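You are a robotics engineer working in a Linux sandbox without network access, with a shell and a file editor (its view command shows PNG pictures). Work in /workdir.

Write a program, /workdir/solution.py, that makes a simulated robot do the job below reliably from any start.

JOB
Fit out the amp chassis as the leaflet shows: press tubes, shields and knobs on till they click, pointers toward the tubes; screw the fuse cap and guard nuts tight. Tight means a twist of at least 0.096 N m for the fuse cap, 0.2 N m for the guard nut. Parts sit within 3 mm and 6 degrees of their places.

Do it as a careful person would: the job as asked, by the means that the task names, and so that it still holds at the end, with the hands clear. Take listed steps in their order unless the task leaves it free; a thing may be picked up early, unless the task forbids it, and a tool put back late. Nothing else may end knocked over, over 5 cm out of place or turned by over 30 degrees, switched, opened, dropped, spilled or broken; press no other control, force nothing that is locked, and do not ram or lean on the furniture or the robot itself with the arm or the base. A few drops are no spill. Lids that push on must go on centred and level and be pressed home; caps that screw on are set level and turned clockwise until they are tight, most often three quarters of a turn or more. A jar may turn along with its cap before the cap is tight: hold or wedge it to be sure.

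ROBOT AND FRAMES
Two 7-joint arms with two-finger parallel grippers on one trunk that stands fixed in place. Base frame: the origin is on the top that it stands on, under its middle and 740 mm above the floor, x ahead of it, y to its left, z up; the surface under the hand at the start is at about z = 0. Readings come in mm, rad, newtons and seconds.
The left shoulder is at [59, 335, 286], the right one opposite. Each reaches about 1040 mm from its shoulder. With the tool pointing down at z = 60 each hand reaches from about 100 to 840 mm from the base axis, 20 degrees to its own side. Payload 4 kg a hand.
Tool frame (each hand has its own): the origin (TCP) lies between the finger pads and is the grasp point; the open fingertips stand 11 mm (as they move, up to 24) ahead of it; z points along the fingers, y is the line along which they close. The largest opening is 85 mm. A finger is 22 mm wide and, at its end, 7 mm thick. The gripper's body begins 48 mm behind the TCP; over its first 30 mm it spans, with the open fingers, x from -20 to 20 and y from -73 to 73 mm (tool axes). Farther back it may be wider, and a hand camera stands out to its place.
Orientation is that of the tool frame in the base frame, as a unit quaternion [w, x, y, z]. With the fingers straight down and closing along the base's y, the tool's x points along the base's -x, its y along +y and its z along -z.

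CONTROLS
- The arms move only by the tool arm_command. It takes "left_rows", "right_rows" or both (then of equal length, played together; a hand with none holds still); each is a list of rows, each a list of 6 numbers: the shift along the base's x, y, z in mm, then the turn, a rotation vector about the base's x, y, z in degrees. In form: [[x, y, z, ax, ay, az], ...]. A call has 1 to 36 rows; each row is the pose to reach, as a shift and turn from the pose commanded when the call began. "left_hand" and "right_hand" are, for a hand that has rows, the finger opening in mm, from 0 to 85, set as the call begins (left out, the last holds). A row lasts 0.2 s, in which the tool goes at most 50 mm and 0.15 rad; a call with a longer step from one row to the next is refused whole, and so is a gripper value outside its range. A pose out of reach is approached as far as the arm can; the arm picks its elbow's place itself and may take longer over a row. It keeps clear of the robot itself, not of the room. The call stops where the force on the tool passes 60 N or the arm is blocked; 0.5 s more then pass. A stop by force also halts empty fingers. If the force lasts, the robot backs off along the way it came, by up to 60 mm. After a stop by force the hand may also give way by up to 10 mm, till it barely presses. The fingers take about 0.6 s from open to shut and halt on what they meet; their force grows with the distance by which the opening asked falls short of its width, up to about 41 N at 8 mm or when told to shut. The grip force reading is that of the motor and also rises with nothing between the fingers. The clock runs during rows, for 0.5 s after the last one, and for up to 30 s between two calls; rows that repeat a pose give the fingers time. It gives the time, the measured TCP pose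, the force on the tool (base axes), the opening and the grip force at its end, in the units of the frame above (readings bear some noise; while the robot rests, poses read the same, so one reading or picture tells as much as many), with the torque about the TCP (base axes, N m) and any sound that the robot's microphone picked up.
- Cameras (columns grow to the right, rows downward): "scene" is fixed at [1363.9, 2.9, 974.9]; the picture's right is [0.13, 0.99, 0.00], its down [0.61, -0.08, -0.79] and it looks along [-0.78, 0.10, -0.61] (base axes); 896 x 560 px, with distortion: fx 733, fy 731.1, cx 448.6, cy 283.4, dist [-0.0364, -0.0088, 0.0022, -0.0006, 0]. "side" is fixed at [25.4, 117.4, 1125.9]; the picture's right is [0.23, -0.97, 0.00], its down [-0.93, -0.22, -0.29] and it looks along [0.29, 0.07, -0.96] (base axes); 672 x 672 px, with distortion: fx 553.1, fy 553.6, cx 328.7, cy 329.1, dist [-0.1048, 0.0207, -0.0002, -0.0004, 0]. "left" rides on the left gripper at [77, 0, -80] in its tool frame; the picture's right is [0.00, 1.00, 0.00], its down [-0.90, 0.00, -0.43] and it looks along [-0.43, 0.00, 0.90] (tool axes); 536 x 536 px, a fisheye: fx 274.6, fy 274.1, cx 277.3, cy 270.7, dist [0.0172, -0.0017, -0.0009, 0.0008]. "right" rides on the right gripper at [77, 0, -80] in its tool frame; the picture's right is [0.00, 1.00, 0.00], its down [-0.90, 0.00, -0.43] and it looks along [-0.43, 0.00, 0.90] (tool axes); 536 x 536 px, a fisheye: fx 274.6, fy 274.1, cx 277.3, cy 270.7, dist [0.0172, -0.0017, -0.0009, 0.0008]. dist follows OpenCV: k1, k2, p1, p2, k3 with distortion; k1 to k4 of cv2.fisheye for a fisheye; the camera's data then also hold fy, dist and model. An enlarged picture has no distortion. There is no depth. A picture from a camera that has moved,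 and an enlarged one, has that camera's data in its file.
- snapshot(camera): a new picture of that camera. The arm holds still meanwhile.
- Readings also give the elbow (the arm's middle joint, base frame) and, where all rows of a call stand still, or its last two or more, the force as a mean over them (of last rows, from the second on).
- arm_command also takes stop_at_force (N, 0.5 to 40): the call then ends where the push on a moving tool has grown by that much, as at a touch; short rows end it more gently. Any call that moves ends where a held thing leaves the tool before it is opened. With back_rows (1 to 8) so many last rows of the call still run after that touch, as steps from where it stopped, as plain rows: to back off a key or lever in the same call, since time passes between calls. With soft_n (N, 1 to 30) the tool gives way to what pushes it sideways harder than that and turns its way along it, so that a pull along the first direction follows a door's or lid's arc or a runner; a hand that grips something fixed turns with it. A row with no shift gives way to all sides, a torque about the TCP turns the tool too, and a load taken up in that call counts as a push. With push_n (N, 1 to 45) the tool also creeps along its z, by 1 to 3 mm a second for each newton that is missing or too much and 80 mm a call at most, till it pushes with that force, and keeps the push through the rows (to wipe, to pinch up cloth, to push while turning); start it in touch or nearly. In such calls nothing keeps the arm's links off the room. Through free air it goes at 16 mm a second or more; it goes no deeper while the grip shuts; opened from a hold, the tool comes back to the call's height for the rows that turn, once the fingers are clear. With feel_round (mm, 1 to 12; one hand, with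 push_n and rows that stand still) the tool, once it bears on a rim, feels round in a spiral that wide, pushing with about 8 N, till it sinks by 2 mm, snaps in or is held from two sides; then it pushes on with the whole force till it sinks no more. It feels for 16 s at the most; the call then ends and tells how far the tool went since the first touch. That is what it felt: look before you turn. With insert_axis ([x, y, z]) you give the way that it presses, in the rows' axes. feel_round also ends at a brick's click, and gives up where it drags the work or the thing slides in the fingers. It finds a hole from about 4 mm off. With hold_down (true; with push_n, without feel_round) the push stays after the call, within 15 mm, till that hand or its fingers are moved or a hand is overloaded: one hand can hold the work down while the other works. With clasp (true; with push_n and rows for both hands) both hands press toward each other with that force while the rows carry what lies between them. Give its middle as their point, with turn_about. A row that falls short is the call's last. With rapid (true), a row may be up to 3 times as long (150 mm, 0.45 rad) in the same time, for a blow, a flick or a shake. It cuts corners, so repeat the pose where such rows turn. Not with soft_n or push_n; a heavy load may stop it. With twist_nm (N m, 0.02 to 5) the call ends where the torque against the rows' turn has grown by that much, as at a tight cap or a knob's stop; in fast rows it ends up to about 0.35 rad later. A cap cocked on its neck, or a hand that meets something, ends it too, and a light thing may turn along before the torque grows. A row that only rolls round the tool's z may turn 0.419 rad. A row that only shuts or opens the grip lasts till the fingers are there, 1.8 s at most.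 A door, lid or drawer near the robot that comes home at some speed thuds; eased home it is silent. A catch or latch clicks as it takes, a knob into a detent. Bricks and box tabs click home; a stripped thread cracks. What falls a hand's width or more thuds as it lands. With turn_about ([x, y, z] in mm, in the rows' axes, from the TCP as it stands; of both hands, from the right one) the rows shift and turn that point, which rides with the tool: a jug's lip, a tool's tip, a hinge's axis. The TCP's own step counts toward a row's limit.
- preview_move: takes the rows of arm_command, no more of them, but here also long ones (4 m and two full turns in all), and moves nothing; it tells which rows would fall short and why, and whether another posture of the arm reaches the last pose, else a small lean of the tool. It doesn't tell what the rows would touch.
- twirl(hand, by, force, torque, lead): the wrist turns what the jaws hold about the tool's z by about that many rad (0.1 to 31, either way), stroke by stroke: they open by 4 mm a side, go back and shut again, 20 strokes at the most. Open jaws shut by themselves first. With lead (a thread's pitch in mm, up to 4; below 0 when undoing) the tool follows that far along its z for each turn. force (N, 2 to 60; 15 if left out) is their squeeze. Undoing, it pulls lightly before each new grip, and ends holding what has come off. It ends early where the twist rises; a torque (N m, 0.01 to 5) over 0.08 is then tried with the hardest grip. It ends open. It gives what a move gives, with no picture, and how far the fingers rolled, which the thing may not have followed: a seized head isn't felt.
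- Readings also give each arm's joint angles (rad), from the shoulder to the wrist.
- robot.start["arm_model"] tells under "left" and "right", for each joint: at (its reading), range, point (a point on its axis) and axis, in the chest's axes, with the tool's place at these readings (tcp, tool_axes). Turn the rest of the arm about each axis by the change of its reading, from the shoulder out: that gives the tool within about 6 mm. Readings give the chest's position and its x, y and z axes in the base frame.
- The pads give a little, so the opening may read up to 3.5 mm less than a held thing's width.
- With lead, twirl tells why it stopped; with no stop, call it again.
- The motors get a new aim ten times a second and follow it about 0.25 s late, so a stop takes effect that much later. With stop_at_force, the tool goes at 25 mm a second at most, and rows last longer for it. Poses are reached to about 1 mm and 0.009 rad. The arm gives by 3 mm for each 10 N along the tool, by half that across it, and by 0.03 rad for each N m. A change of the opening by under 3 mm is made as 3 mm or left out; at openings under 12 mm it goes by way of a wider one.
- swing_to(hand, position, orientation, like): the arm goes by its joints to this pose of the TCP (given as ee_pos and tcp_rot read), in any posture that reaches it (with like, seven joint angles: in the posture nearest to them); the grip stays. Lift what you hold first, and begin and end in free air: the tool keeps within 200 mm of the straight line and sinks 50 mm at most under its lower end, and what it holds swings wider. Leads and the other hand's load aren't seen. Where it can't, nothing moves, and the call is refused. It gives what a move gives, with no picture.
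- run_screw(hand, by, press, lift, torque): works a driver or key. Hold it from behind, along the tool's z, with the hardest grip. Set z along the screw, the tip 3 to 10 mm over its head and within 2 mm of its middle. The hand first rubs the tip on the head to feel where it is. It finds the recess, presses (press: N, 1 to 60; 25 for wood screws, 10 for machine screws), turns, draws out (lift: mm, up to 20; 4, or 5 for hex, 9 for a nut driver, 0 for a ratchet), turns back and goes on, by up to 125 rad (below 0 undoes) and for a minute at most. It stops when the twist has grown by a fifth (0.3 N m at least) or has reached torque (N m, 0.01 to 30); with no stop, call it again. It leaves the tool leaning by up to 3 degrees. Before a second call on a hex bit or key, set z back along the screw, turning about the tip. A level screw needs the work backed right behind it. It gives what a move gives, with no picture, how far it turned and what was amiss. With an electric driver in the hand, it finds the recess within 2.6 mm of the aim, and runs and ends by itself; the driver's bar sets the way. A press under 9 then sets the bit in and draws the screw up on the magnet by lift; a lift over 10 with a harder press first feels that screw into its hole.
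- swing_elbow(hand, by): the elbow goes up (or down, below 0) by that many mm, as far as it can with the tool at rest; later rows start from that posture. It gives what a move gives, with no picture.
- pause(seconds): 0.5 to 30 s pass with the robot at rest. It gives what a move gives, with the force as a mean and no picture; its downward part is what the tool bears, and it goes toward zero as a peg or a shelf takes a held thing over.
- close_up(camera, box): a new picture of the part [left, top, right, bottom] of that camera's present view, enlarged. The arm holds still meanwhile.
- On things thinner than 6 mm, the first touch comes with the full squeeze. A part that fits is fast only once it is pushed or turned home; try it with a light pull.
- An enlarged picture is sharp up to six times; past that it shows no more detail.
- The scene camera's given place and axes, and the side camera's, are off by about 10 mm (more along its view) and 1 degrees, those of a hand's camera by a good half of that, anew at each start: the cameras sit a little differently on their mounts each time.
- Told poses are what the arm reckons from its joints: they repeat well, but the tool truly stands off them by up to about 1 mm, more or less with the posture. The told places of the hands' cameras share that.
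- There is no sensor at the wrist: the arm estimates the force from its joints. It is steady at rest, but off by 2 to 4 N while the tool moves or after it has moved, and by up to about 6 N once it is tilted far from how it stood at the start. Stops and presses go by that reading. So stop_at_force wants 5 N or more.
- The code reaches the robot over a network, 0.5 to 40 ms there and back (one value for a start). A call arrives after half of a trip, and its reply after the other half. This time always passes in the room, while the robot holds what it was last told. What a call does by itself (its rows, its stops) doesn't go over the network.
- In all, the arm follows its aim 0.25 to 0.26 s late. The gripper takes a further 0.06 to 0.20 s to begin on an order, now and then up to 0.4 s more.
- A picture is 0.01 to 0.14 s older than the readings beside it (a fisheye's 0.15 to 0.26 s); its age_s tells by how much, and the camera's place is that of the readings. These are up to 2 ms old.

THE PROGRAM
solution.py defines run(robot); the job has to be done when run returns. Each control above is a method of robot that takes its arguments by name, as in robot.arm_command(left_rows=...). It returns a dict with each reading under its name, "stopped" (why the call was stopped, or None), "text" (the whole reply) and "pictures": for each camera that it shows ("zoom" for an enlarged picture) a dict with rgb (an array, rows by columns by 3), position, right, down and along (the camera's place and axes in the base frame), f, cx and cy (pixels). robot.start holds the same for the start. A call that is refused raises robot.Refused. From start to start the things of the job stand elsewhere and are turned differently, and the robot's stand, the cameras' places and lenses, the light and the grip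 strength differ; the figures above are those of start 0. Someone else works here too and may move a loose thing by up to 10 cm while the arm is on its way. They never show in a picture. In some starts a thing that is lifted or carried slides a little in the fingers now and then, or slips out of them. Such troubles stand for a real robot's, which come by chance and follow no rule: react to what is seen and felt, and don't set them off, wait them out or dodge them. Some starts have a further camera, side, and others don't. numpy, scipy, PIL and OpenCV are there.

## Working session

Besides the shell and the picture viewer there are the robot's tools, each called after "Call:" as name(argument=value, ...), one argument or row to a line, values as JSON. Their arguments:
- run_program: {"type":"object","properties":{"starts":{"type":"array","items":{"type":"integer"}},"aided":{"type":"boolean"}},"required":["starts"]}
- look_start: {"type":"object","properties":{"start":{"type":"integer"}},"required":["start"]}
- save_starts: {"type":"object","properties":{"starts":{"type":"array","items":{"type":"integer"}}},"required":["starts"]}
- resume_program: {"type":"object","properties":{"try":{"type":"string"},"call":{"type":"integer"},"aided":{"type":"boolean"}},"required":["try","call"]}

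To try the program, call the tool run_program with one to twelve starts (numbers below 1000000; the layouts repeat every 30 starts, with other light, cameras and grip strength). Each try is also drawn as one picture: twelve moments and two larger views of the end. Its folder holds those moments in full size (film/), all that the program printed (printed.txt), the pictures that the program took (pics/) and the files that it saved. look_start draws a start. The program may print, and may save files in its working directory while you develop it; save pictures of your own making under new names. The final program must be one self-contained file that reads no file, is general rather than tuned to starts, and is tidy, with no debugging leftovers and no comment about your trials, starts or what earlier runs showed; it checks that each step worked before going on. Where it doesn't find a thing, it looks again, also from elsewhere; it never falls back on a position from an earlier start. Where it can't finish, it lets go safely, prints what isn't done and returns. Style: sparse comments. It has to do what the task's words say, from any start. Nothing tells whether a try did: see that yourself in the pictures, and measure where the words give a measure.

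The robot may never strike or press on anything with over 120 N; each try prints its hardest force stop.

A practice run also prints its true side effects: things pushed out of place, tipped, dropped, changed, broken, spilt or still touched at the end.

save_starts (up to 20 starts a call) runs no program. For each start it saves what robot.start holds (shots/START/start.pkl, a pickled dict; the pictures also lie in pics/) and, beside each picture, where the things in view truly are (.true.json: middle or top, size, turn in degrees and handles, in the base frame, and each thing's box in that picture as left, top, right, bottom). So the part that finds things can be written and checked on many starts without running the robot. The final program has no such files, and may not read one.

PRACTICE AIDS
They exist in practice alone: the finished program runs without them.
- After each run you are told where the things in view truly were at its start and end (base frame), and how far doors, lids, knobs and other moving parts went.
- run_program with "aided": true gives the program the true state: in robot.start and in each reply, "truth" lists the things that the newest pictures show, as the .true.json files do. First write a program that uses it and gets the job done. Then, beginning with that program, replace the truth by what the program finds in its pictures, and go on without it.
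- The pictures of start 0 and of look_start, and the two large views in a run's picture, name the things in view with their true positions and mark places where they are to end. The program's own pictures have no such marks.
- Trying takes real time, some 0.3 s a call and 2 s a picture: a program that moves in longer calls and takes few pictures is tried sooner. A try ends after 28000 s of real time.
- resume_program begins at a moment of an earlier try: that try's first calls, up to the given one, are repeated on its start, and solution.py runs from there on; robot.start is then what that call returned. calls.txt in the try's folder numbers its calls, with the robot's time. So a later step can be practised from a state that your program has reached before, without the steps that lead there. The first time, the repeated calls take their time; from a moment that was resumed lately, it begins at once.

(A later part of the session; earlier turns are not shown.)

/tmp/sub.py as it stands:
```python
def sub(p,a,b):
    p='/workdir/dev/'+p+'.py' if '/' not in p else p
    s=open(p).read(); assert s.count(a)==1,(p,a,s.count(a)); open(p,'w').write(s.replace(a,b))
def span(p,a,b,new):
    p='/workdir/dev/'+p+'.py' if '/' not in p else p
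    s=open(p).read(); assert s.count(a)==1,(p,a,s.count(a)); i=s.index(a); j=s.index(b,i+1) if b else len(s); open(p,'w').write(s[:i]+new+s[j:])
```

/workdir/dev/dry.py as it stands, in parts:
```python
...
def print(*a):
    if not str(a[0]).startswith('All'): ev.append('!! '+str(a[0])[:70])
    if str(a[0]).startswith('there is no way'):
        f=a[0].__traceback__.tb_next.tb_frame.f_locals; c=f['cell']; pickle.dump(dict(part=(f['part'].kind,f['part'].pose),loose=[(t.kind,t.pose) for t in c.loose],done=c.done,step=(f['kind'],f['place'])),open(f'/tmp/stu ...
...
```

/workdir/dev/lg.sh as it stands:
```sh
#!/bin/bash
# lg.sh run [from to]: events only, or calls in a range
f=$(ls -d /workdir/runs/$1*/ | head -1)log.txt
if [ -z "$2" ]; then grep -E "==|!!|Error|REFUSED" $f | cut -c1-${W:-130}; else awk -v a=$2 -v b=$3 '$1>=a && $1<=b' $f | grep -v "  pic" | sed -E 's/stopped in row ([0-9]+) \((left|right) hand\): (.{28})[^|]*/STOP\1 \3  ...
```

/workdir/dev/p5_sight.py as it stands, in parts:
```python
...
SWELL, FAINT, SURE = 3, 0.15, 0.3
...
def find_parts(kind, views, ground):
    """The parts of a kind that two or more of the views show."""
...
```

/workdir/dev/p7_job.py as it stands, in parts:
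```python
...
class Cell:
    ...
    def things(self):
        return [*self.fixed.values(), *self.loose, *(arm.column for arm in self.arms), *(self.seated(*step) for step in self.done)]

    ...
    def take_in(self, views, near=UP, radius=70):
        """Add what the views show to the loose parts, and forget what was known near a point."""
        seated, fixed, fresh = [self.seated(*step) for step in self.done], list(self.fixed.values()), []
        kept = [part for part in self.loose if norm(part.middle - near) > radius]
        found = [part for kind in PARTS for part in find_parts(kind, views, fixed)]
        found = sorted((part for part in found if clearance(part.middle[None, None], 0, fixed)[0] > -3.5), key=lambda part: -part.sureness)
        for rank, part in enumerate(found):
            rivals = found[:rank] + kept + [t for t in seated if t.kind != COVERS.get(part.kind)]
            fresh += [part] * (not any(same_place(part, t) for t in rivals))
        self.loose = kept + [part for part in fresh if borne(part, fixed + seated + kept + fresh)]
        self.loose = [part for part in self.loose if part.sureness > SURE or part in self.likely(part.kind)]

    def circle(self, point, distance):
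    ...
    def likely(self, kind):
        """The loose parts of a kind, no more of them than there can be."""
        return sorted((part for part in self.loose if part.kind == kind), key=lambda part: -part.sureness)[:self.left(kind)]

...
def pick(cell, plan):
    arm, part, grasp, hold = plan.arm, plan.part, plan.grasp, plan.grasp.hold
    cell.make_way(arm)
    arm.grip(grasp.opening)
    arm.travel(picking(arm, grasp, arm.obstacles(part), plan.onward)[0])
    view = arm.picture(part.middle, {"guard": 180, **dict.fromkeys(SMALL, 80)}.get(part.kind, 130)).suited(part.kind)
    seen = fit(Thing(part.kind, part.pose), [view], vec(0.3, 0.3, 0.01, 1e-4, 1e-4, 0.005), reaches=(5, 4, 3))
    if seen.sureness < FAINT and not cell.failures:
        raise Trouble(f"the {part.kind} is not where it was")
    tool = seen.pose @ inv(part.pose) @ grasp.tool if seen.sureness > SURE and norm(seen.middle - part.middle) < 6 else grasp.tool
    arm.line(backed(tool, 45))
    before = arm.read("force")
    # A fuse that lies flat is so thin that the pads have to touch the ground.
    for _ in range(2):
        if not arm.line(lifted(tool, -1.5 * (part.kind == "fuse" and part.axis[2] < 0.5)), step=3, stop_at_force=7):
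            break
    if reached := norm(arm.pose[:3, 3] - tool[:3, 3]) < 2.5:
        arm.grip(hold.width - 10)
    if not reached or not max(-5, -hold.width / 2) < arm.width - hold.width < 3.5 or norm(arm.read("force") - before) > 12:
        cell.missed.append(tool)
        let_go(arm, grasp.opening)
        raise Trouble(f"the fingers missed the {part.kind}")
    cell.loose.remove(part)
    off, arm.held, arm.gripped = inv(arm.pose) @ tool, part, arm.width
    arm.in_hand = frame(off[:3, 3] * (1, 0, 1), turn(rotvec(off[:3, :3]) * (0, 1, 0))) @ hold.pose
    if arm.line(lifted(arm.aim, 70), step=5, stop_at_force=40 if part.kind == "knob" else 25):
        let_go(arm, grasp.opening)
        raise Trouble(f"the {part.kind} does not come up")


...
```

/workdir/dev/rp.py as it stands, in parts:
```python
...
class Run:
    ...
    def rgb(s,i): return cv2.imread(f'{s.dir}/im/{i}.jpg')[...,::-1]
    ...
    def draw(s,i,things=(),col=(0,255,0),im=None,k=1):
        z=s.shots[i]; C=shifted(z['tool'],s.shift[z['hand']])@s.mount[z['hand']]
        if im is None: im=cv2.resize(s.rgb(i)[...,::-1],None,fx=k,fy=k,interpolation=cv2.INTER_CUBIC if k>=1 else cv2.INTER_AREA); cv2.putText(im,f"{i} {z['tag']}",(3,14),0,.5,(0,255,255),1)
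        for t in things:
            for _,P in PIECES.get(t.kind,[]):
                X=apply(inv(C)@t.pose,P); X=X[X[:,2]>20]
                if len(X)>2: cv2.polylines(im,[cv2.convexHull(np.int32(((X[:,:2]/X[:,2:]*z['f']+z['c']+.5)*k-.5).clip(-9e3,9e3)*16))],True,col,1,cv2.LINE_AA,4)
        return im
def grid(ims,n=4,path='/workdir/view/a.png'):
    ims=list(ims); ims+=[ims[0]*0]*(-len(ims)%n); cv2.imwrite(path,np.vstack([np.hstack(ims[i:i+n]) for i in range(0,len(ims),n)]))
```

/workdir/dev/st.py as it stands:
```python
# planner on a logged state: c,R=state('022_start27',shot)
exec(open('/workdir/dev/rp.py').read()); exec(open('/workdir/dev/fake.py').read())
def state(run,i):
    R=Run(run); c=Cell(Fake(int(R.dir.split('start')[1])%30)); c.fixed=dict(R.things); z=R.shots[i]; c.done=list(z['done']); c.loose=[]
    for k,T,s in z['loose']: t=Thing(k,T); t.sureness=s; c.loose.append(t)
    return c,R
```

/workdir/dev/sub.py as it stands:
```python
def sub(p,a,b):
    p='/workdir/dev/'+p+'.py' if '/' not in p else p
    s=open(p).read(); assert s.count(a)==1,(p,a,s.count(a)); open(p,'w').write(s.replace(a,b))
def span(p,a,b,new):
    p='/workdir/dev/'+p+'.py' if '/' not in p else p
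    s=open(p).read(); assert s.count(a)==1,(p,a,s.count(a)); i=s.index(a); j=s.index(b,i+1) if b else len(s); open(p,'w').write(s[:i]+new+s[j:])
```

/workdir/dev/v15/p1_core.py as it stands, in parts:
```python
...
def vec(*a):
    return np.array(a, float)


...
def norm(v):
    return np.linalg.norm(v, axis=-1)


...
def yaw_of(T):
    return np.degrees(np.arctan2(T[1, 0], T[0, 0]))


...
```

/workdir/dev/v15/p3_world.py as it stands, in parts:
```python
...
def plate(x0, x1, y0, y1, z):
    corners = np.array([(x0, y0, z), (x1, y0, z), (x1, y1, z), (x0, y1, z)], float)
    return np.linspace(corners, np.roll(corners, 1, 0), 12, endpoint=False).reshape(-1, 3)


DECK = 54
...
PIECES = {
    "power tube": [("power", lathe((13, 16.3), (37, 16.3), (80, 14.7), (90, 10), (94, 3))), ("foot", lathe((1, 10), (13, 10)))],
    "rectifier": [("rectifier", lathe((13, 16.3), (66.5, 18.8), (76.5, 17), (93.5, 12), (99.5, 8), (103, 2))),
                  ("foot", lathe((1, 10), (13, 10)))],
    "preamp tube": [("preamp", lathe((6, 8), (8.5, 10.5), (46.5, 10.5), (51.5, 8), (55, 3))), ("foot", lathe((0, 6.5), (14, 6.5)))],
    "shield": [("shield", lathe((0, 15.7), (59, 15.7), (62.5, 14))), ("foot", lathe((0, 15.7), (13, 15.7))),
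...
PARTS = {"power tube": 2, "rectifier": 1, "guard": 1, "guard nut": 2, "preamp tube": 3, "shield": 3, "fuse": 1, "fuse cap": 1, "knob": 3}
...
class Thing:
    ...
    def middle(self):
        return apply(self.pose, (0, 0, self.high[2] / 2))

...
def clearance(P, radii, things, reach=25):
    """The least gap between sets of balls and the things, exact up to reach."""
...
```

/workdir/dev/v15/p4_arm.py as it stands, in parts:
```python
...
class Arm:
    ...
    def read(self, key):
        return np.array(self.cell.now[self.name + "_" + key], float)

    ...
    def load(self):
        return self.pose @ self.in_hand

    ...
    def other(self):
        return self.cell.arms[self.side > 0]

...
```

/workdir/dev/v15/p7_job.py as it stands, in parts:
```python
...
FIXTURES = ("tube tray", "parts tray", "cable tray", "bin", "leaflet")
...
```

```bash
cd /workdir/dev; cat > t1.py <<'E'
exec(open('/workdir/dev/sub.py').read())
span('p7_job','''        found = [part for kind in PARTS''','''        for rank, part in''','''        found = sorted((part for kind in PARTS for part in find_parts(kind, views, fixed)), key=lambda part: -part.sureness)
        found = [part for part in found if clearance(part.middle[None, None], 0, fixed)[0] > -part.high[1] / 3]
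''')
sub('p7_job','''        self.loose = [part for part in self.loose if part.sureness > SURE or part in self.likely(part.kind)]
''','''        self.loose = [part for part in self.loose if part.middle[2] < DECK + 12 or part in self.likely(part.kind)]
''')
sub('p7_job','''    cell.loose.remove(part)
    cell.done.append((kind, place))
''','''    cell.loose = [other for other in cell.loose if other is not part and norm(other.middle - home.middle) > 20]
    cell.done.append((kind, place))
''')
E
python3 t1.py; python3 ph.py 028_start632 028_start645 028_start649 | awk -F'|' 'NF>5' | cut -c1-200; W=200 ./lg.sh 028_start648 455 760 | grep -E "==|!!|pick|push" | cut -c1-190 | head -120
```

```text
start632 | 63 | 4 | 3 | 2s | guard [332.3 134.  110.7] t0 s0.36 d3
start632 | 71 | 4 | 3 | 1s | guard [332.8 133.8 112.8] t0 s0.39 d2
start645 | 75 | 3 | 3 | 1s | guard [333.6  75.  111.3] t0 s0.34 d1 | shield [305.7 185.3 147.5] t128 s0.16 d195
start645 | 84 | 9 | 4 | 3s | guard nut [338.6 196.2  70.2] t5 s0.77 d2
start645 | 93 | 5 | 4 | 2s | guard nut [338.4 196.1  70.4] t3 s0.77 d2
start649 | 39 | 3 | 0 | 1s | fuse [336.8 153.9  56.4] t15 s0.22 d460
start649 | 43 | 4 | 0 | 1s | fuse [330.4 151.5  70.5] t17 s0.20 d459
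start649 | 72 | 3 | 3 | 1s | guard [333.1  32.  110.7] t0 s0.37 d1
start649 | 183 | 3 | 12 | 1s | fuse [ 204.3 -196.    68.2] t25 s0.26 d7
start649 | 198 | 3 | 14 | 1s | knob [ 196.6 -109.9   69.2] t1 s0.46 d187
start649 | 207 | 3 | 15 | 1s | knob [196.3 -45.6  64.6] t0 s0.51 d249
start649 | 222 | 3 | 16 | 1s | knob [197.2  20.1  69.7] t2 s0.54 d3
455 1142 l make_room push [301.4 542.7 74.8] d [-0.2 -0.5 -0.6] F [ 0.3 -1.6 1.2] Mz0.11 w0.0 
456 1145 l make_room push [301.4 531.9 31.5] d [-0.1 -0.4 -0.2] F [-0.8 -1.5 0.6] Mz0.21 w0.0 
457 1148 l make_room push [357.3 531.3 31.6] d [-0.2 -0.4 -0.1] F [-2.2 -2.7 0.2] Mz0.12 w0.0 
458 1150 l make_room push [355.9 546.1 90. ] d [ 0.2 -0.2 0.1] F [ 0.6 -2.1 1.3] Mz-0.14 w0.0 
458 1150 == install preamp tube (-16, 45)
464 1166 == closer preamp tube [220.8 292.5 10.4] -> [221.8 291.9 10.4] t90.0 err[-1.2 -0.1 0.4] dt0.0 s0.59
464 1166 == relocate preamp tube
464 1166 == relocated False
464 1166 == push preamp tube None
464 1166 == relocate preamp tube
464 1166 == pick right slant180 w59 open73 tilt8 cost18.1 hold [ 8. 29.5 15.3]
465 1172 swing l pick make_way [521.6 501.5 284.5] d [ 0.3 0.1 -0.4] F [-1.9 -0.1 2.5] Mz-0.29 w0.0 cpu3
466 1174 swing l pick make_way [436.3 801.1 427.5] d [-0.3 0.2 -0.4] F [-1.4 -0.9 5.2] Mz-0.19 w0.0 
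467 1179 swing l pick make_way [131.3 687.4 402.8] d [-0.2 -0.2 -0.2] F [ 0.7 -1.3 1.6] Mz-0.03 w0.0 
468 1180 r pick grip [ 131.7 -687.1 403.1] d [-0.4 0.2 0.2] F [-0.4 0.4 0.6] Mz-0.04 w73.5 
469 1184 swing r relocate pick [ 618.1 -286.1 749.6] d [ 0.1 0.1 -0.2] F [ 1. -1.2 1.7] Mz0.16 w73.5 
470 1188 swing r relocate pick [ 444.9 12. 1083.5] d [ 0. -0.1 -0.1] F [ 2.2 -1.4 2. ] Mz0.04 w73.5 
471 1193 swing r relocate pick [645.4 280.3 597.8] d [-0.4 -0.3 -0.5] F [ 0.8 -0.5 2.2] Mz0.09 w73.5 
472 1197 swing r relocate pick [223.3 309.9 84.8] d [0.5 0.3 0.8] F [0. 0.2 1.1] Mz-0.11 w73.5 
473 1197 !! the preamp tube is not where it was
473 1197 == install preamp tube (-16, 45)
473 1197 == check [274.9 70.4]
489 1239 == checked [274.9 70.4]
500 1264 == closer preamp tube [403.8 525. 10.4] -> [397.7 526.3 10.4] t90.0 err[-0.3 1.3 0.4] dt-1.0 s0.61
500 1264 == relocate preamp tube
500 1264 == pick left slant90 w21 open35 tilt15 cost4.8 hold [33. 0. 20.8]
501 1267 l pick grip [394.6 529.3 121.7] d [ 0.3 0.1 -0.3] F [ 0.5 -1.5 0.4] Mz0.04 w34.7 
502 1270 swing l relocate pick [400.9 505.3 88.1] d [-0.2 -0.1 -0.4] F [-0.2 -0.5 0.8] Mz0.11 w34.7 
504 1271 l relocate pick [400.6 510. 73.2] d [-0.6 0.5 -0.8] F [-0.6 -1.8 1.4] Mz0.02 w34.7 
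505 1274 l relocate pick [401.2 520.2 36.5] d [-0. -1. 6.] F [ 0.8 -2.2 3.6] Mz0.16 w34.7 STOP15 the force on the tool change 
506 1275 l relocate pick [401. 520.1 36.5] d [-0.2 -1.1 6. ] F [-0.5 -1.6 4.3] Mz0.23 w34.7 STOP3 the force on the tool change 
507 1277 !! the fingers missed the preamp tube
507 1277 == install preamp tube (-16, 45)
507 1277 == check [274.9 70.4]
519 1305 == checked [274.9 70.4]
532 1334 == closer preamp tube [221.8 291.9 10.4] -> [222.3 292.3 10.4] t90.0 err[-0.7 0.3 0.4] dt0.0 s0.65
532 1334 == relocate preamp tube
532 1334 == pick right slant180 w59 open73 tilt8 cost18.6 hold [ -8. -29.5 15.3]
533 1340 swing l pick make_way [544.1 331.5 443.5] d [-0.4 0.3 -0.2] F [-2.2 -0.2 2.3] Mz-0.20 w34.7 
534 1345 swing l pick make_way [432.2 721.5 776.4] d [ 0. -0.2 0.1] F [-3.5 -1. 5.9] Mz-0.45 w34.7 
535 1350 swing l pick make_way [ 20.3 858.8 612.8] d [-0. 0.2 -0.4] F [-1.2 -2.3 5.5] Mz-0.14 w34.7 
536 1355 swing l pick make_way [131.5 687.2 403.1] d [-0. -0.4 0.1] F [-0.2 0.2 1.2] Mz0.03 w34.7 
537 1360 swing r relocate pick [ 627.1 -407.8 418.4] d [-0.1 0.1 -0.2] F [-1.2 -2.4 2.5] Mz0.07 w73.5 
538 1363 swing r relocate pick [644.9 -5.6 416.7] d [0.1 0.4 0. ] F [0.4 0.4 3.4] Mz-0.11 w73.5 
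539 1366 swing r relocate pick [343.5 368.2 421.9] d [-0.1 0.4 0.2] F [ 2. -1.6 1.7] Mz0.05 w73.5 
540 1368 swing r relocate pick [222.7 310. 83.9] d [-0.6 -0. -0.1] F [ 0.1 -0.2 2.7] Mz0.06 w73.5 
542 1368 r relocate pick [222.8 308.5 69.9] d [-0.5 0.4 0.7] F [ 0.2 -0.9 1.7] Mz0.05 w73.5 
543 1372 r relocate pick [222.5 302.1 24.1] d [-0.4 -0.1 -0.5] F [0.4 0.1 3.5] Mz0.04 w73.5 
544 1373 r pick grip [222.4 302.1 24. ] d [-0.5 -0.1 -0.6] F [0.4 0.1 3.5] Mz0.06 w58.9 
545 1377 r relocate pick [223.1 302.1 95.3] d [ 0.2 -0.1 0.7] F [-0.8 -0.7 1. ] Mz0.09 w58.9 | [222.5 292.4 81.7] t90.0 err[ 0.5 0.4 -0.3] dt-1.0 
551 1391 == release lean90 tilt22
554 1394 == relocated True
554 1394 == install preamp tube (-16, 45)
554 1394 == check [274.9 70.4]
571 1444 == checked [274.9 70.4]
583 1469 == closer preamp tube [450.1 370.1 10.7] -> [449.8 367.7 10.4] t90.0 err[-0.2 0.7 0.4] dt-1.0 s0.62
583 1469 == pick right slant60 w21 open35 tilt30 cost6.4 hold [28.6 0. 37.3]
584 1474 swing l pick make_way [790.3 491.6 467.8] d [-0.1 0.3 0.4] F [-4.3 1.3 2.3] Mz-0.68 w34.7 
585 1478 swing l pick make_way [629.2 603.8 559.6] d [-0.1 -0.4 0.5] F [-2.6 0.7 3.4] Mz-0.19 w34.7 
586 1483 swing l pick make_way [131.6 688.1 402.9] d [ 0.1 0.5 -0.2] F [ 0.7 -1.7 2.4] Mz-0.11 w34.7 
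587 1484 r pick grip [ 131.9 -687.1 402.9] d [-0.2 0.2 0. ] F [ 1.2 -1.4 2.2] Mz0.12 w34.7 
588 1492 swing r install pick [ 515.5 -326.2 387.5] d [-0.2 0.3 -0.3] F [ 1.4 -2. 3.2] Mz0.33 w34.7 
589 1499 swing r install pick [ 99.8 118.7 465.7] d [-0.5 -0.5 -0.2] F [ 1.7 -0.5 3.1] Mz0.15 w34.7 
590 1504 swing r install pick [405.7 364.6 80.4] d [-0.3 0.1 0.1] F [-0.3 -0.5 3.8] Mz0.17 w34.7 
592 1505 r install pick [413.2 365.6 67.8] d [-0.3 0.5 0.4] F [-0.1 -1.4 2.8] Mz0.10 w34.7 
593 1509 r install pick [436. 366.3 28.8] d [ 0.1 -0.4 0.3] F [ 0.4 -0.4 4. ] Mz0.11 w34.7 
594 1510 r pick grip [436. 366.3 28.9] d [ 0.1 -0.4 0.4] F [ 0.4 -0.3 4.1] Mz0.12 w20.8 
595 1514 r install pick [435.8 366.9 99. ] d [-0.1 0.2 0.5] F [-0.6 -1. 2. ] Mz0.12 w20.8 | [449.6 368. 80.5] t89.9 err[-0.4 1. 0.5] dt-1.1 
608 1536 == release lean1 tilt59
611 1539 == install preamp tube (-16, 105)
621 1566 == closer preamp tube [397.7 526.3 10.4] -> [397.5 526.3 10.4] t90.0 err[-0.5 1.3 0.4] dt-1.0 s0.69
621 1566 == relocate preamp tube
621 1566 == pick left slant90 w21 open35 tilt15 cost4.9 hold [33. 0. 20.8]
622 1574 swing l relocate pick [400.6 505.6 148.8] d [-0.1 0.3 0.3] F [-0.4 -2.3 1.1] Mz-0.04 w34.7 
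623 1575 swing l relocate pick [400.6 505.7 88.5] d [-0.1 0.4 0. ] F [ 0.2 -1.4 1.8] Mz0.19 w34.7 
625 1576 l relocate pick [400.7 509. 73.3] d [-0.1 -0.1 -0.7] F [ 0.2 -2.5 3.2] Mz0.07 w34.7 
626 1579 l relocate pick [400.6 520.8 30.2] d [-0.4 0. -0.3] F [-0.2 -2. 4. ] Mz0.33 w34.7 
627 1580 l pick grip [400.6 520.8 30.1] d [-0.4 0. -0.4] F [-0.5 -2.2 3.9] Mz0.32 w20.5 
628 1584 l relocate pick [400.8 520.4 100.6] d [-0.2 -0.4 0.1] F [ 1. -2.2 1.2] Mz-0.01 w20.5 | [397.8 525.7 80.9] t89.9 err[-1.2 0.7 -0.1] dt-0.1 
634 1598 == release lean90 tilt15
637 1601 == relocated True
637 1601 == install preamp tube (-16, 105)
646 1621 == closer preamp tube [148.1 537. 10.4] -> [163.6 540.3 10.4] t90.0 err[-0.4 -0.7 0.4] dt-0.0 s0.62
646 1621 == relocate preamp tube
646 1621 == pick left slant75 w21 open35 tilt15 cost6.0 hold [12.6 0. 24.2]
647 1625 l pick grip [167.2 545.3 120.7] d [ 0.1 -0.2 0.2] F [ 0.3 -2.8 0.6] Mz0.09 w35.6 
648 1626 swing l relocate pick [168.5 539.8 88.5] d [ 0.5 -0.3 0. ] F [-0.7 -2.8 0.5] Mz0.00 w35.6 
650 1627 l relocate pick [163.9 540.4 73.7] d [-0.2 -0.2 -0.3] F [ 0. -2.1 1.9] Mz0.13 w35.6 
651 1631 l relocate pick [153.4 541.2 33.7] d [ 0.9 -0.1 3.2] F [ 0.8 -3.8 1.8] Mz-0.10 w35.6 STOP15 the force on the tool change 
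652 1632 l relocate pick [153.5 541.7 33.5] d [1. 0.4 3. ] F [ 0.6 -3.3 1.9] Mz-0.04 w35.6 STOP2 the force on the tool change 
653 1634 !! the fingers missed the preamp tube
653 1634 == install preamp tube (-16, 105)
653 1634 == check [274.9 70.4]
661 1649 == checked [274.9 70.4]
670 1671 == closer preamp tube [163.6 540.3 10.4] -> [163.4 541. 12.2] t81.8 err[-0.6 0. 2.2] dt-8.2 s0.68
670 1671 == relocate preamp tube
670 1671 == pick left slant52 w21 open35 tilt30 cost7.0 hold [-10.2 0. 28.8]
671 1677 swing l relocate pick [187.2 540.5 79.9] d [-0. 0.2 -0.1] F [-1.1 -3. 0.5] Mz-0.20 w35.6 
673 1678 l relocate pick [180.2 540.7 67. ] d [0.4 0.1 0. ] F [ 2.9 -2.2 2.3] Mz0.09 w35.6 
674 1682 l relocate pick [160.7 541.2 34.1] d [ 3.3 -0. 6.2] F [ 0.5 -1.8 3.1] Mz0.14 w35.6 STOP15 the force on the tool change 
675 1683 l relocate pick [160.9 542. 34. ] d [3.5 0.8 6.1] F [ 1. -2. 3.2] Mz0.05 w35.6 STOP3 the force on the tool change 
676 1685 !! the fingers missed the preamp tube
676 1685 == install preamp tube (-16, 105)
676 1685 == check [274.9 70.4]
687 1710 == checked [274.9 70.4]
698 1736 == closer preamp tube [163.4 541. 12.2] -> [163.5 540.7 10.4] t90.0 err[-0.5 -0.3 0.4] dt-0.0 s0.65
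698 1736 == relocate preamp tube
698 1736 == pick left slant60 w21 open35 tilt30 cost11.6 hold [-11.3 0. 27.3]
699 1743 swing l relocate pick [247.9 722.6 114.3] d [ 0.1 -0.6 -0.3] F [-1.6 -2. 1.9] Mz-0.05 w35.6 
700 1747 swing l relocate pick [187.9 539.1 80. ] d [ 0.5 -0.4 -0.4] F [ 0.2 -2.3 1.2] Mz-0.02 w35.6 
702 1748 l relocate pick [180. 540.4 67.4] d [ 0.1 0.5 -0. ] F [ 1. -2.6 2.9] Mz0.11 w35.6 
703 1752 l relocate pick [161.3 541.3 34. ] d [3.9 0.3 5.6] F [ 2. -3.9 4.3] Mz0.09 w35.6 STOP15 the force on the tool change 
704 1753 l relocate pick [161.3 541.5 34. ] d [3.9 0.5 5.6] F [ 2. -4.1 3.9] Mz-0.07 w35.6 STOP3 the force on the tool change 
705 1754 !! the fingers missed the preamp tube
705 1754 == install preamp tube (-16, 105)
705 1754 == check [274.9 70.4]
716 1780 == checked [274.9 70.4]
727 1807 == closer preamp tube [163.5 540.7 10.4] -> [164.2 540.6 10.4] t90.0 err[ 0.2 -0.4 0.4] dt-0.0 s0.64
727 1807 == push preamp tube ('left', array([216.2, 532.5, 31.7]), array([-21. , 1.2, -0. ]), np.False_)
728 1810 l push grip [153.9 545.2 122.1] d [-0.1 0.3 0.1] F [-0.3 -2.2 0.3] Mz0.04 w0.0 
```

```bash
cd /workdir/dev; cat fx.py; cat > t1.py <<'E'
exec(open('/workdir/dev/rp.py').read())
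by=collections.defaultdict(list)
for d in sorted(glob.glob('/workdir/runs/02[2-8]_*/shots.pkl')):
    F=pickle.load(open(d,'rb'))['fixed']; s=int(d.split('start')[1].split('/')[0])
    if 'chassis' not in F: continue
    x,y=F['chassis'][:2,3]; o=vec(275 if x<300 else 325, 20+50*round((y-20)/50))
    row=[]
    for k,off in (('tube tray',(5,345)),('parts tray',(40,-340)),('cable tray',(70,535)),('bin',(115,-534)),('leaflet',(180,20))):
        if k not in F: row.append(k+' MISSING'); continue
        e=F[k][:2,3]-o-off; yw=(yaw_of(F[k])+90)%180-90 if k!='leaflet' else 0
        if norm(e)>(20 if k!='leaflet' else 55) or abs(yw)>5: row.append(f'{k} {e} {yw:.0f}')
    if row: print(d.split('/')[3],s%30,*row,sep=' | ')
E
python3 t1.py
```

```text
# fixtures on saved surveys: fx.py [run globs]
exec(open('/workdir/dev/rp.py').read())
SC=pickle.load(open('/workdir/dev/scenes.pkl','rb')); RUNS=sorted(SC,key=lambda d:int(d.split('start')[1])%30)
def ref(R):
    S0=SC[RUNS[int(R.dir.split('start')[1])%30]]; off=R.fixed['chassis'][:3,3]-S0[0]['pose'][:3,3]
    return {t['kind']:shifted(t['pose'],off*(1,1,0)) for t in S0 if t['kind'] not in PARTS}
def runs(pats=('015*','017*','020*')):
    for d in sorted(sum((glob.glob(f'/workdir/runs/{p}/shots.pkl') for p in pats),[])): yield Run(d.split('/')[3])
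def err(k,T,T0):
    e=wrap(yaw_of(T)-yaw_of(T0)); return f"{norm(T[:2,3]-T0[:2,3]):3.0f}/{e if k=='tube tray' else (e+90)%180-90:4.0f}"
if __name__=='__main__':
  for R in runs(*[sys.argv[1:]]*(len(sys.argv)>1)):
    V=[R.view(i) for i in R.tagged('sweep')[:20]]; F=ref(R); o=[]; K=[R.things['chassis']]
    for k in FIXTURES:
        f=find_flat(k,V,0,K); K+=[f]*bool(f)
        o.append(f"{k[:5]} "+(f"{err(k,fit(f,V,FLAT,reaches=(20,12,8,5,4)).pose,F[k])} s{f.sureness:.2f}" if f else 'none'))
    print(R.dir[14:].ljust(13),*o,sep=' | ',flush=True)
022_start19 | 19 | leaflet [13.2 68.8] 0
022_start24 | 24 | leaflet [ 2.7 79.3] 0
024_start404 | 14 | leaflet [ 3.2 70. ] 0
024_start409 | 19 | leaflet [12.8 69.7] 0
028_start644 | 14 | leaflet [ 3.  69.4] 0
028_start645 | 15 | leaflet [-19.1  83.1] 0
028_start649 | 19 | leaflet [12.6 66.9] 0
```

```bash
cd /workdir/dev; W=200 ./lg.sh 028_start648 628 636; grep -a pic ../runs/028_start648/log.txt | awk '$1>=630 && $1<=650'; cat > t1.py <<'E'
exec(open('/workdir/dev/rp.py').read())
R=Run('028_start648'); print({k:(T[:2,3],round(yaw_of(T))) for k,T in R.fixed.items()})
I=[i for i,z in enumerate(R.shots) if 630<=z['call']<=650]
grid([R.draw(i,[R.things[k] for k in FIXTURES],k=500/len(R.rgb(i))) for i in I],3)
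E
python3 t1.py
```

```text
628 1584 l relocate pick [400.8 520.4 100.6] d [-0.2 -0.4 0.1] F [ 1. -2.2 1.2] Mz-0.01 w20.5 | [397.8 525.7 80.9] t89.9 err[-1.2 0.7 -0.1] dt-0.1 
629 1587 swing l put_down bring [711.6 386.1 323.4] d [ 0.2 -0.4 -0.4] F [-1.1 -0.2 3.1] Mz-0.25 w20.5 | [721.1 396.1 308.1] t96.7 err[0.1 2.1 0.1] dt-0.3 
630 1589 swing l put_down bring [764.1 92. 693.7] d [-0.8 -0.2 0.4] F [-1.2 -1. 4.6] Mz-0.32 w20.5 | [783.9 96.6 690.4] t125.2 err[0.9 1.6 0.4] dt0.2 
631 1592 swing l put_down bring [ 505.3 -245.2 193.7] d [-0.7 -0.2 0.5] F [-0.8 -1.5 1.5] Mz0.14 w20.5 | [ 509.4 -249.9 174. ] t90.2 err[1.4 1.1 0. ] dt-0.8 
632 1594 swing l put_down bring [ 505.6 -244.8 62.6] d [-0.4 0.2 -0.6] F [-0.3 -2.5 -0.1] Mz0.19 w20.5 | [ 509.6 -249.4 42.9] t89.8 err[ 1.6 0.6 -0.1] dt-0.2 
634 1598 l put_down sink [ 506.1 -245.6 29.8] d [ 0.1 -0.6 1.1] F [ 0.5 -2.7 3.8] Mz0.07 w20.5 | [ 510.1 -250.2 10.1] t89.9 err[2.1 0.8 0.1] dt-0.1 
634 1598 == release lean90 tilt15
635 1599 l let_go grip [ 505.8 -244.8 28.4] d [-0.2 0.2 -0.3] F [ 0.2 -3.6 1.9] Mz0.25 w29.4 
636 1601 l let_go let_go [ 503.4 -229.5 87.6] d [0.4 0.3 1. ] F [ 1.2 -2.3 -0.2] Mz-0.12 w29.4 
633 1594    pic 127 <lambda>
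637 1601    pic 128 let_go
642 1612    pic 129 circle
644 1614    pic 130 circle
646 1621    pic 131 circle
646 1621 == pick left slant75 w21 open35 tilt15 cost6.0 hold [12.6  0.  24.2]
647 1625    arm_c l pick grip [167.2 545.3 120.7] d [ 0.1 -0.2  0.2] F [ 0.3 -2.8  0.6] Mz0.09 w35.6  
648 1626    swing l relocate pick [168.5 539.8  88.5] d [ 0.5 -0.3  0. ] F [-0.7 -2.8  0.5] Mz0.00 w35.6  
649 1626    pic 132 pick
650 1627    arm_c l relocate pick [163.9 540.4  73.7] d [-0.2 -0.2 -0.3] F [ 0.  -2.1  1.9] Mz0.13 w35.6  
{'table': (array([0., 0.]), 0), 'room': (array([0., 0.]), 0), 'trunk': (array([0., 0.]), 0), 'chassis': (array([274.9,  70.4]), 0), 'tube tray': (array([279.6, 415.5]), 0), 'parts tray': (array([ 314.4, -269.7]), 0), 'cable tray': (array([344.1, 605.4]), 0), 'bin': (array([ 389.2, -462.9]), 0), 'leaflet': (array([472. ,  71.7]), 0)}
```

View /workdir/view/a.png

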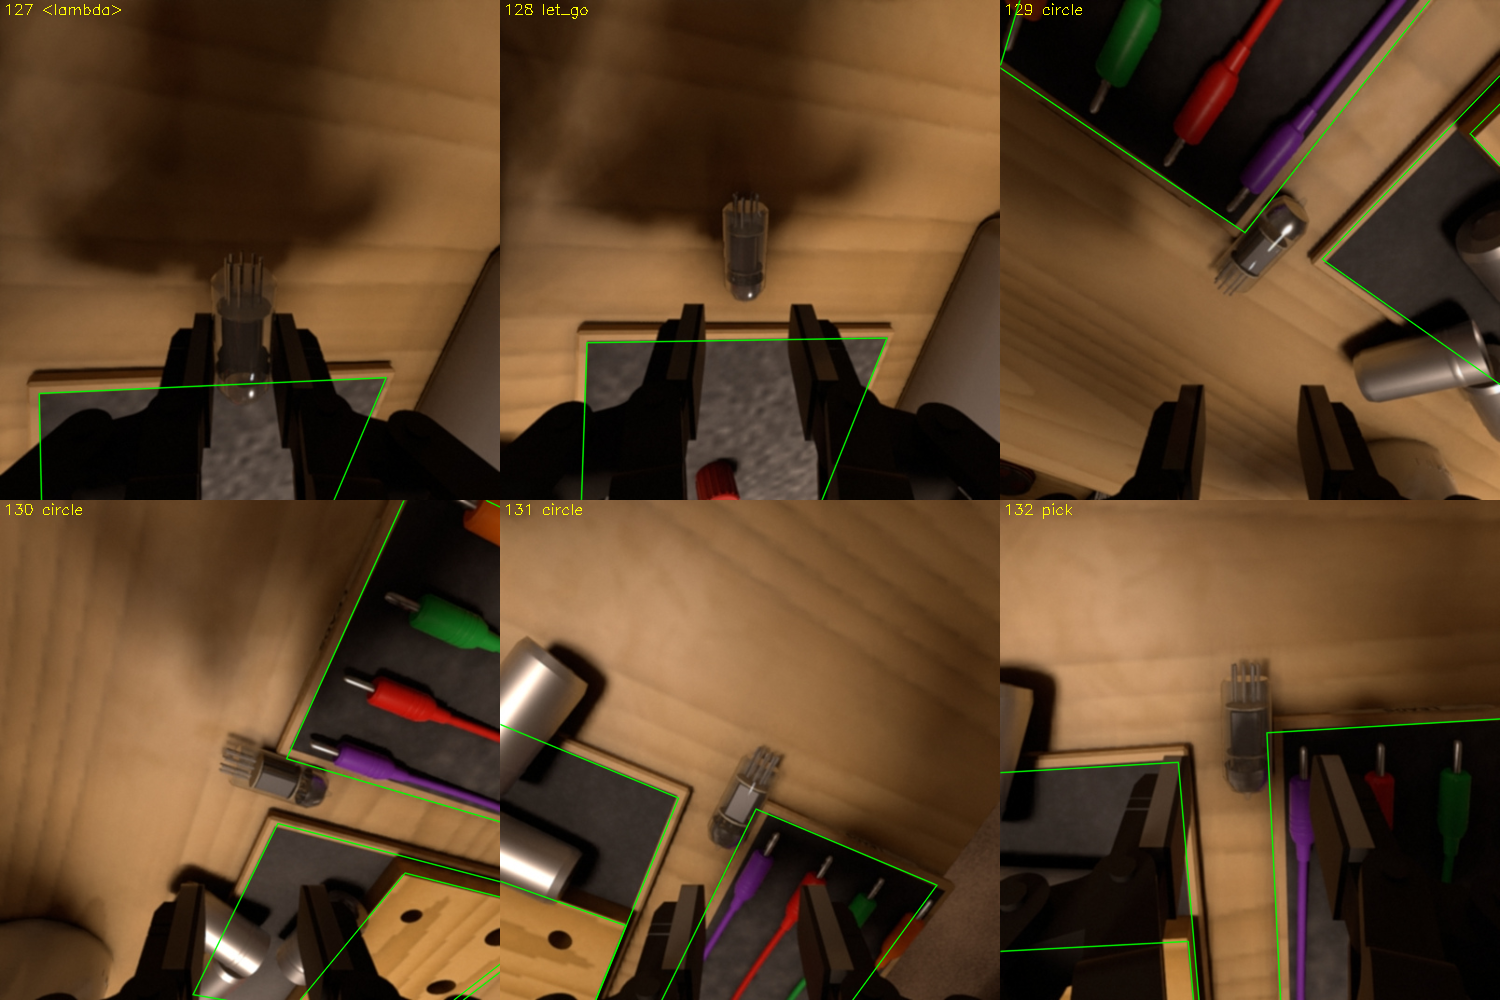

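```bash
cd /workdir/dev; for a in "631 636 645" "642 677 686" "647 489 498" "647 900 909" "649 96 105" "657 468 477" "657 1188 1197" "649 797 805" "648 977 985"; do set -- $a; echo "--- $1"; W=175 ./lg.sh 028_start$1 $2 $3 | grep -v "swing\|circle" ; done
```

```text
--- 631
637 1558 == closer shield [186.9 272.3 38.4] -> [166.3 271.3 15.9] t90.0 err[ 1.3 0.3 -0.1] dt0.0 s0.59
637 1558 == pick left slant60 w32 open46 tilt30 cost6.5 hold [17.3 0. 30.1]
638 1561 l pick grip [205.2 303.9 192.1] d [ 0.1 -0. -0.5] F [-0.9 -0.8 -0.5] Mz-0.07 w45.2 
642 1572 l install pick [186.7 264.1 72.5] d [ 0.3 -0.5 0.2] F [ 0.1 -1.5 2.3] Mz-0.05 w45.5 
643 1575 l install pick [175.5 267.8 52.8] d [10.4 -4. 19.5] F [ 1.7 -1. 1.9] Mz-0.11 w45.5 STOP10 the force on the tool change 
644 1576 l install pick [176. 268.3 52.5] d [10.9 -3.5 19.2] F [-0.5 -1. 2.6] Mz-0.12 w45.5 STOP3 the force on the tool change 
645 1578 l let_go let_go [203.6 258.7 103.9] d [-0.7 0. -0.6] F [-0.5 0.9 -0.5] Mz-0.16 w45.5 
645 1578 !! the fingers missed the shield
645 1578 == install shield (-16, 45)
645 1578 == check [325.9 -79.9]
--- 642
677 1672 r pick grip [ 132. -687.3 403.5] d [0. 0.2 0.6] F [0.6 0.6 0.5] Mz0.07 w45.1 
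682 1684 r install pick [125.2 59. 70.6] d [ 0.6 -0.2 0.2] F [-0.1 0.5 1.1] Mz0.33 w45.1 
683 1688 r install pick [140.4 40.4 32.8] d [-0.1 0. 0.1] F [0.3 0.2 1.3] Mz0.19 w45.1 
684 1689 r pick grip [140.3 40.5 32.8] d [-0.2 0.1 0.1] F [0.3 0.1 1.3] Mz0.20 w21.1 
685 1690 r let_go grip [140.4 40.5 32.8] d [-0.1 0.1 0.1] F [0.3 0.1 1.2] Mz0.21 w45.1 
686 1692 r let_go let_go [119.3 65.4 83.7] d [ 0. -0.1 0.8] F [ 0.1 -0.6 0.3] Mz0.19 w45.1 
686 1692 !! the fingers missed the shield
686 1692 == install shield (-16, 105)
686 1692 == check [333.8 117.5]
--- 647
491 1155 == closer preamp tube [461.6 372. 10.4] -> [455. 373.2 10.4] t90.0 err[-1. 0.2 0.4] dt-1.0 s0.64
491 1155 == relocate preamp tube
491 1155 == pick left slant90 w21 open35 tilt15 cost3.3 hold [33. 0. 20.8]
492 1157 l pick grip [469.9 366.6 122.1] d [-0.1 0.6 0.1] F [-1.3 0.1 -1.1] Mz0.12 w34.7 
495 1162 l relocate pick [451. 356.2 74.1] d [-0.3 -0. 0.2] F [ 0. -1.7 -0.8] Mz0.23 w34.7 
496 1165 l relocate pick [450.5 366. 36. ] d [-0.8 -1.9 5.5] F [ 0.3 -0.8 0.8] Mz0.30 w34.7 STOP15 the force on the tool change 
497 1166 l relocate pick [450.5 366.3 35.9] d [-0.8 -1.6 5.4] F [ 0.8 -1.4 -0.6] Mz0.23 w34.7 STOP2 the force on the tool change 
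498 1168 l let_go let_go [451.2 350.8 94.3] d [ 0.8 -0.2 0.4] F [-0.3 -0.9 -1. ] Mz0.05 w34.7 
498 1168 !! the fingers missed the preamp tube
498 1168 == install preamp tube (-16, 105)
498 1168 == check [346.2 -80.3]
--- 647
901 2094 == closer knob [ 283.1 -417. 18.6] -> [ 283.2 -418.3 18.6] t0.0 err[ 0.2 -0.3 -0.4] dt0.0 dyaw0.1 s0.61
901 2094 == pick right slant15 w32 open46 tilt15 cost5.8 hold [ 3.5 -3. 29.6]
902 2096 r pick grip [ 287.8 -426. 129.9] d [-0.5 -0.1 -0.3] F [ 0. 2.1 -2.4] Mz-0.14 w46.2 
905 2100 r install pick [ 293.1 -430.7 81.2] d [-0.1 0.2 0.1] F [ 0.3 0.5 -2.1] Mz0.06 w46.2 
906 2103 r install pick [ 285.5 -421.6 37.1] d [-0.5 0.2 -0.6] F [ 0.1 0.1 -0.1] Mz0.09 w46.2 
907 2104 r pick grip [ 285.6 -421.6 37.1] d [-0.4 0.2 -0.6] F [0.1 0.3 0. ] Mz0.10 w22.4 
908 2105 r let_go grip [ 285.6 -421.9 38.1] d [-0.4 -0.1 0.4] F [-0.3 0.7 -1. ] Mz0.04 w46.2 
909 2107 r let_go let_go [ 295.8 -434.2 95.8] d [ 0.2 -0.2 0.2] F [-0.7 0.7 -2.4] Mz-0.18 w46.2 
909 2107 !! the fingers missed the knob
909 2107 == install knob (-78, -15)
909 2107 == check [346.2 -80.3]
--- 649
96 216 == closer power tube [380.3 196.4 16.2] -> [380.6 196.8 16.2] t93.4 err[0.6 0.8 0.2] dt-0.6 s0.59
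96 216 == pick left slant60 w30 open44 tilt33 cost5.7 hold [56.3 0. 49.3]
97 218 l pick grip [370.9 191.8 127.3] d [-0. -0.3 -0.5] F [-1.1 0.3 -2.4] Mz0.13 w43.2 
102 232 l install pick [432.3 193. 66.7] d [-0.1 0. 0. ] F [-1.1 2.6 -1.6] Mz0.08 w43.2 
103 235 l install pick [413.2 194.5 37.1] d [ 5.5 -0.4 8. ] F [-1.5 1.2 -0.6] Mz0.09 w43.2 STOP15 the arm was blocked; the com 
104 236 l install pick [410.9 194.2 32.8] d [ 3.2 -0.7 3.7] F [-1.5 1.5 -1.3] Mz0.05 w43.2 
105 238 l let_go let_go [440.5 192.4 79.6] d [-0.2 0. 0.4] F [-2.3 2.1 -3.4] Mz0.10 w43.2 
105 238 !! the fingers missed the power tube
105 238 == install power tube (58, 62)
105 238 == check [275.2 -30.3]
--- 657
470 1201 == closer preamp tube [452.4 380.6 10.4] -> [446. 381.2 10.4] t90.0 err[0. 0.2 0.4] dt1.0 s0.67
470 1201 == relocate preamp tube
470 1201 == pick left slant90 w21 open35 tilt15 cost3.7 hold [23. 0. 20.8]
471 1203 l pick grip [460.9 386.3 122.4] d [ 0.1 -0.3 0.5] F [-0.6 0.3 0.2] Mz0.06 w34.7 
474 1206 l relocate pick [451.3 363.4 73.3] d [-0.2 -0.5 -0.6] F [-1.6 0. 0.2] Mz0.05 w34.7 
475 1210 l relocate pick [451.7 373.7 36.3] d [-0.4 -1.8 5.9] F [-0.7 -1.6 0.1] Mz0.00 w34.7 STOP15 the force on the tool change 
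476 1211 l relocate pick [451.8 373.7 36.3] d [-0.3 -1.8 5.9] F [-0.3 -1.1 -0.2] Mz0.07 w34.7 STOP3 the force on the tool change 
477 1213 l let_go let_go [451.2 358.8 94.4] d [0.4 0.5 0.1] F [-1.6 -0.5 -1.8] Mz-0.16 w34.7 
477 1213 !! the fingers missed the preamp tube
477 1213 == install preamp tube (-16, 45)
477 1213 == check [332.8 -93.5]
--- 657
1193 2976 l relocate pick [ 139.3 -193. 69.4] d [-0.1 -0.2 -0.3] F [-2.6 -0.1 -0.5] Mz-0.19 w46.2 
1194 2980 l relocate pick [ 130.5 -177.2 28.2] d [ 0.6 -0. -0.4] F [-2. -0.1 -1. ] Mz-0.17 w46.2 
1195 2981 l pick grip [ 131.2 -179. 33.2] d [ 1.3 -1.8 4.6] F [-3.2 -0.2 5.5] Mz-0.33 w25.5 
1196 2983 l let_go grip [ 131.4 -178.8 32.7] d [ 1.5 -1.6 4.1] F [-3.9 -1. -1.7] Mz-0.28 w47.3 
1197 2984 l let_go let_go [ 142.6 -198.7 83.4] d [ 0.1 -0.6 -0. ] F [-2.9 0. -2.1] Mz-0.21 w47.3 
1197 2984 !! the fingers missed the knob
1197 2984 == install knob (-78, 50)
1197 2984 == check [332.8 -93.5]
--- 649
801 1958 r pick grip [ 131.8 -687.4 403. ] d [-0.2 0. 0. ] F [0.7 0.4 0.2] Mz-0.16 w45.2 
805 1977 !! the shield is not where it was
805 1977 == install shield (-16, 105)
805 1977 == check [275.2 -30.3]
--- 648
977 2383 == closer shield [450.1 450.4 15.7] -> [449.8 449.1 15.9] t90.0 err[-1.2 0.1 -0.1] dt-0.0 s0.58
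977 2383 == pick right slant60 w32 open46 tilt33 cost7.5 hold [40.7 0. 43.6]
981 2397 r pick grip [ 132.4 -687.2 402.7] d [ 0.3 0.1 -0.2] F [0.2 0.5 3.2] Mz0.01 w45.6 
985 2412 !! the shield is not where it was
985 2412 == install shield (-16, 165)
985 2412 == check [274.9 70.4]
```

```bash
cd /workdir/dev; cat > t1.py <<'E'
exec(open('/workdir/dev/rp.py').read())
ims=[]
for name,lo,hi in (('028_start648',636,650),('028_start647',485,495),('028_start657',466,474)):
    R=Run(name)
    for k in ('tube tray','parts tray','cable tray'):
        t=R.things[k]; PIECES[k]=[('x',plate(t.low[0],t.high[0],t.low[1],t.high[1],8))]
    I=[i for i,z in enumerate(R.shots) if lo<=z['call']<=hi]; I=[I[0],I[-2],I[-1]]
    ims+=[R.draw(i,[R.things[k] for k in FIXTURES],k=520/len(R.rgb(i))) for i in I]
grid(ims,3)
E
python3 t1.py
```

```text
(no output)
```

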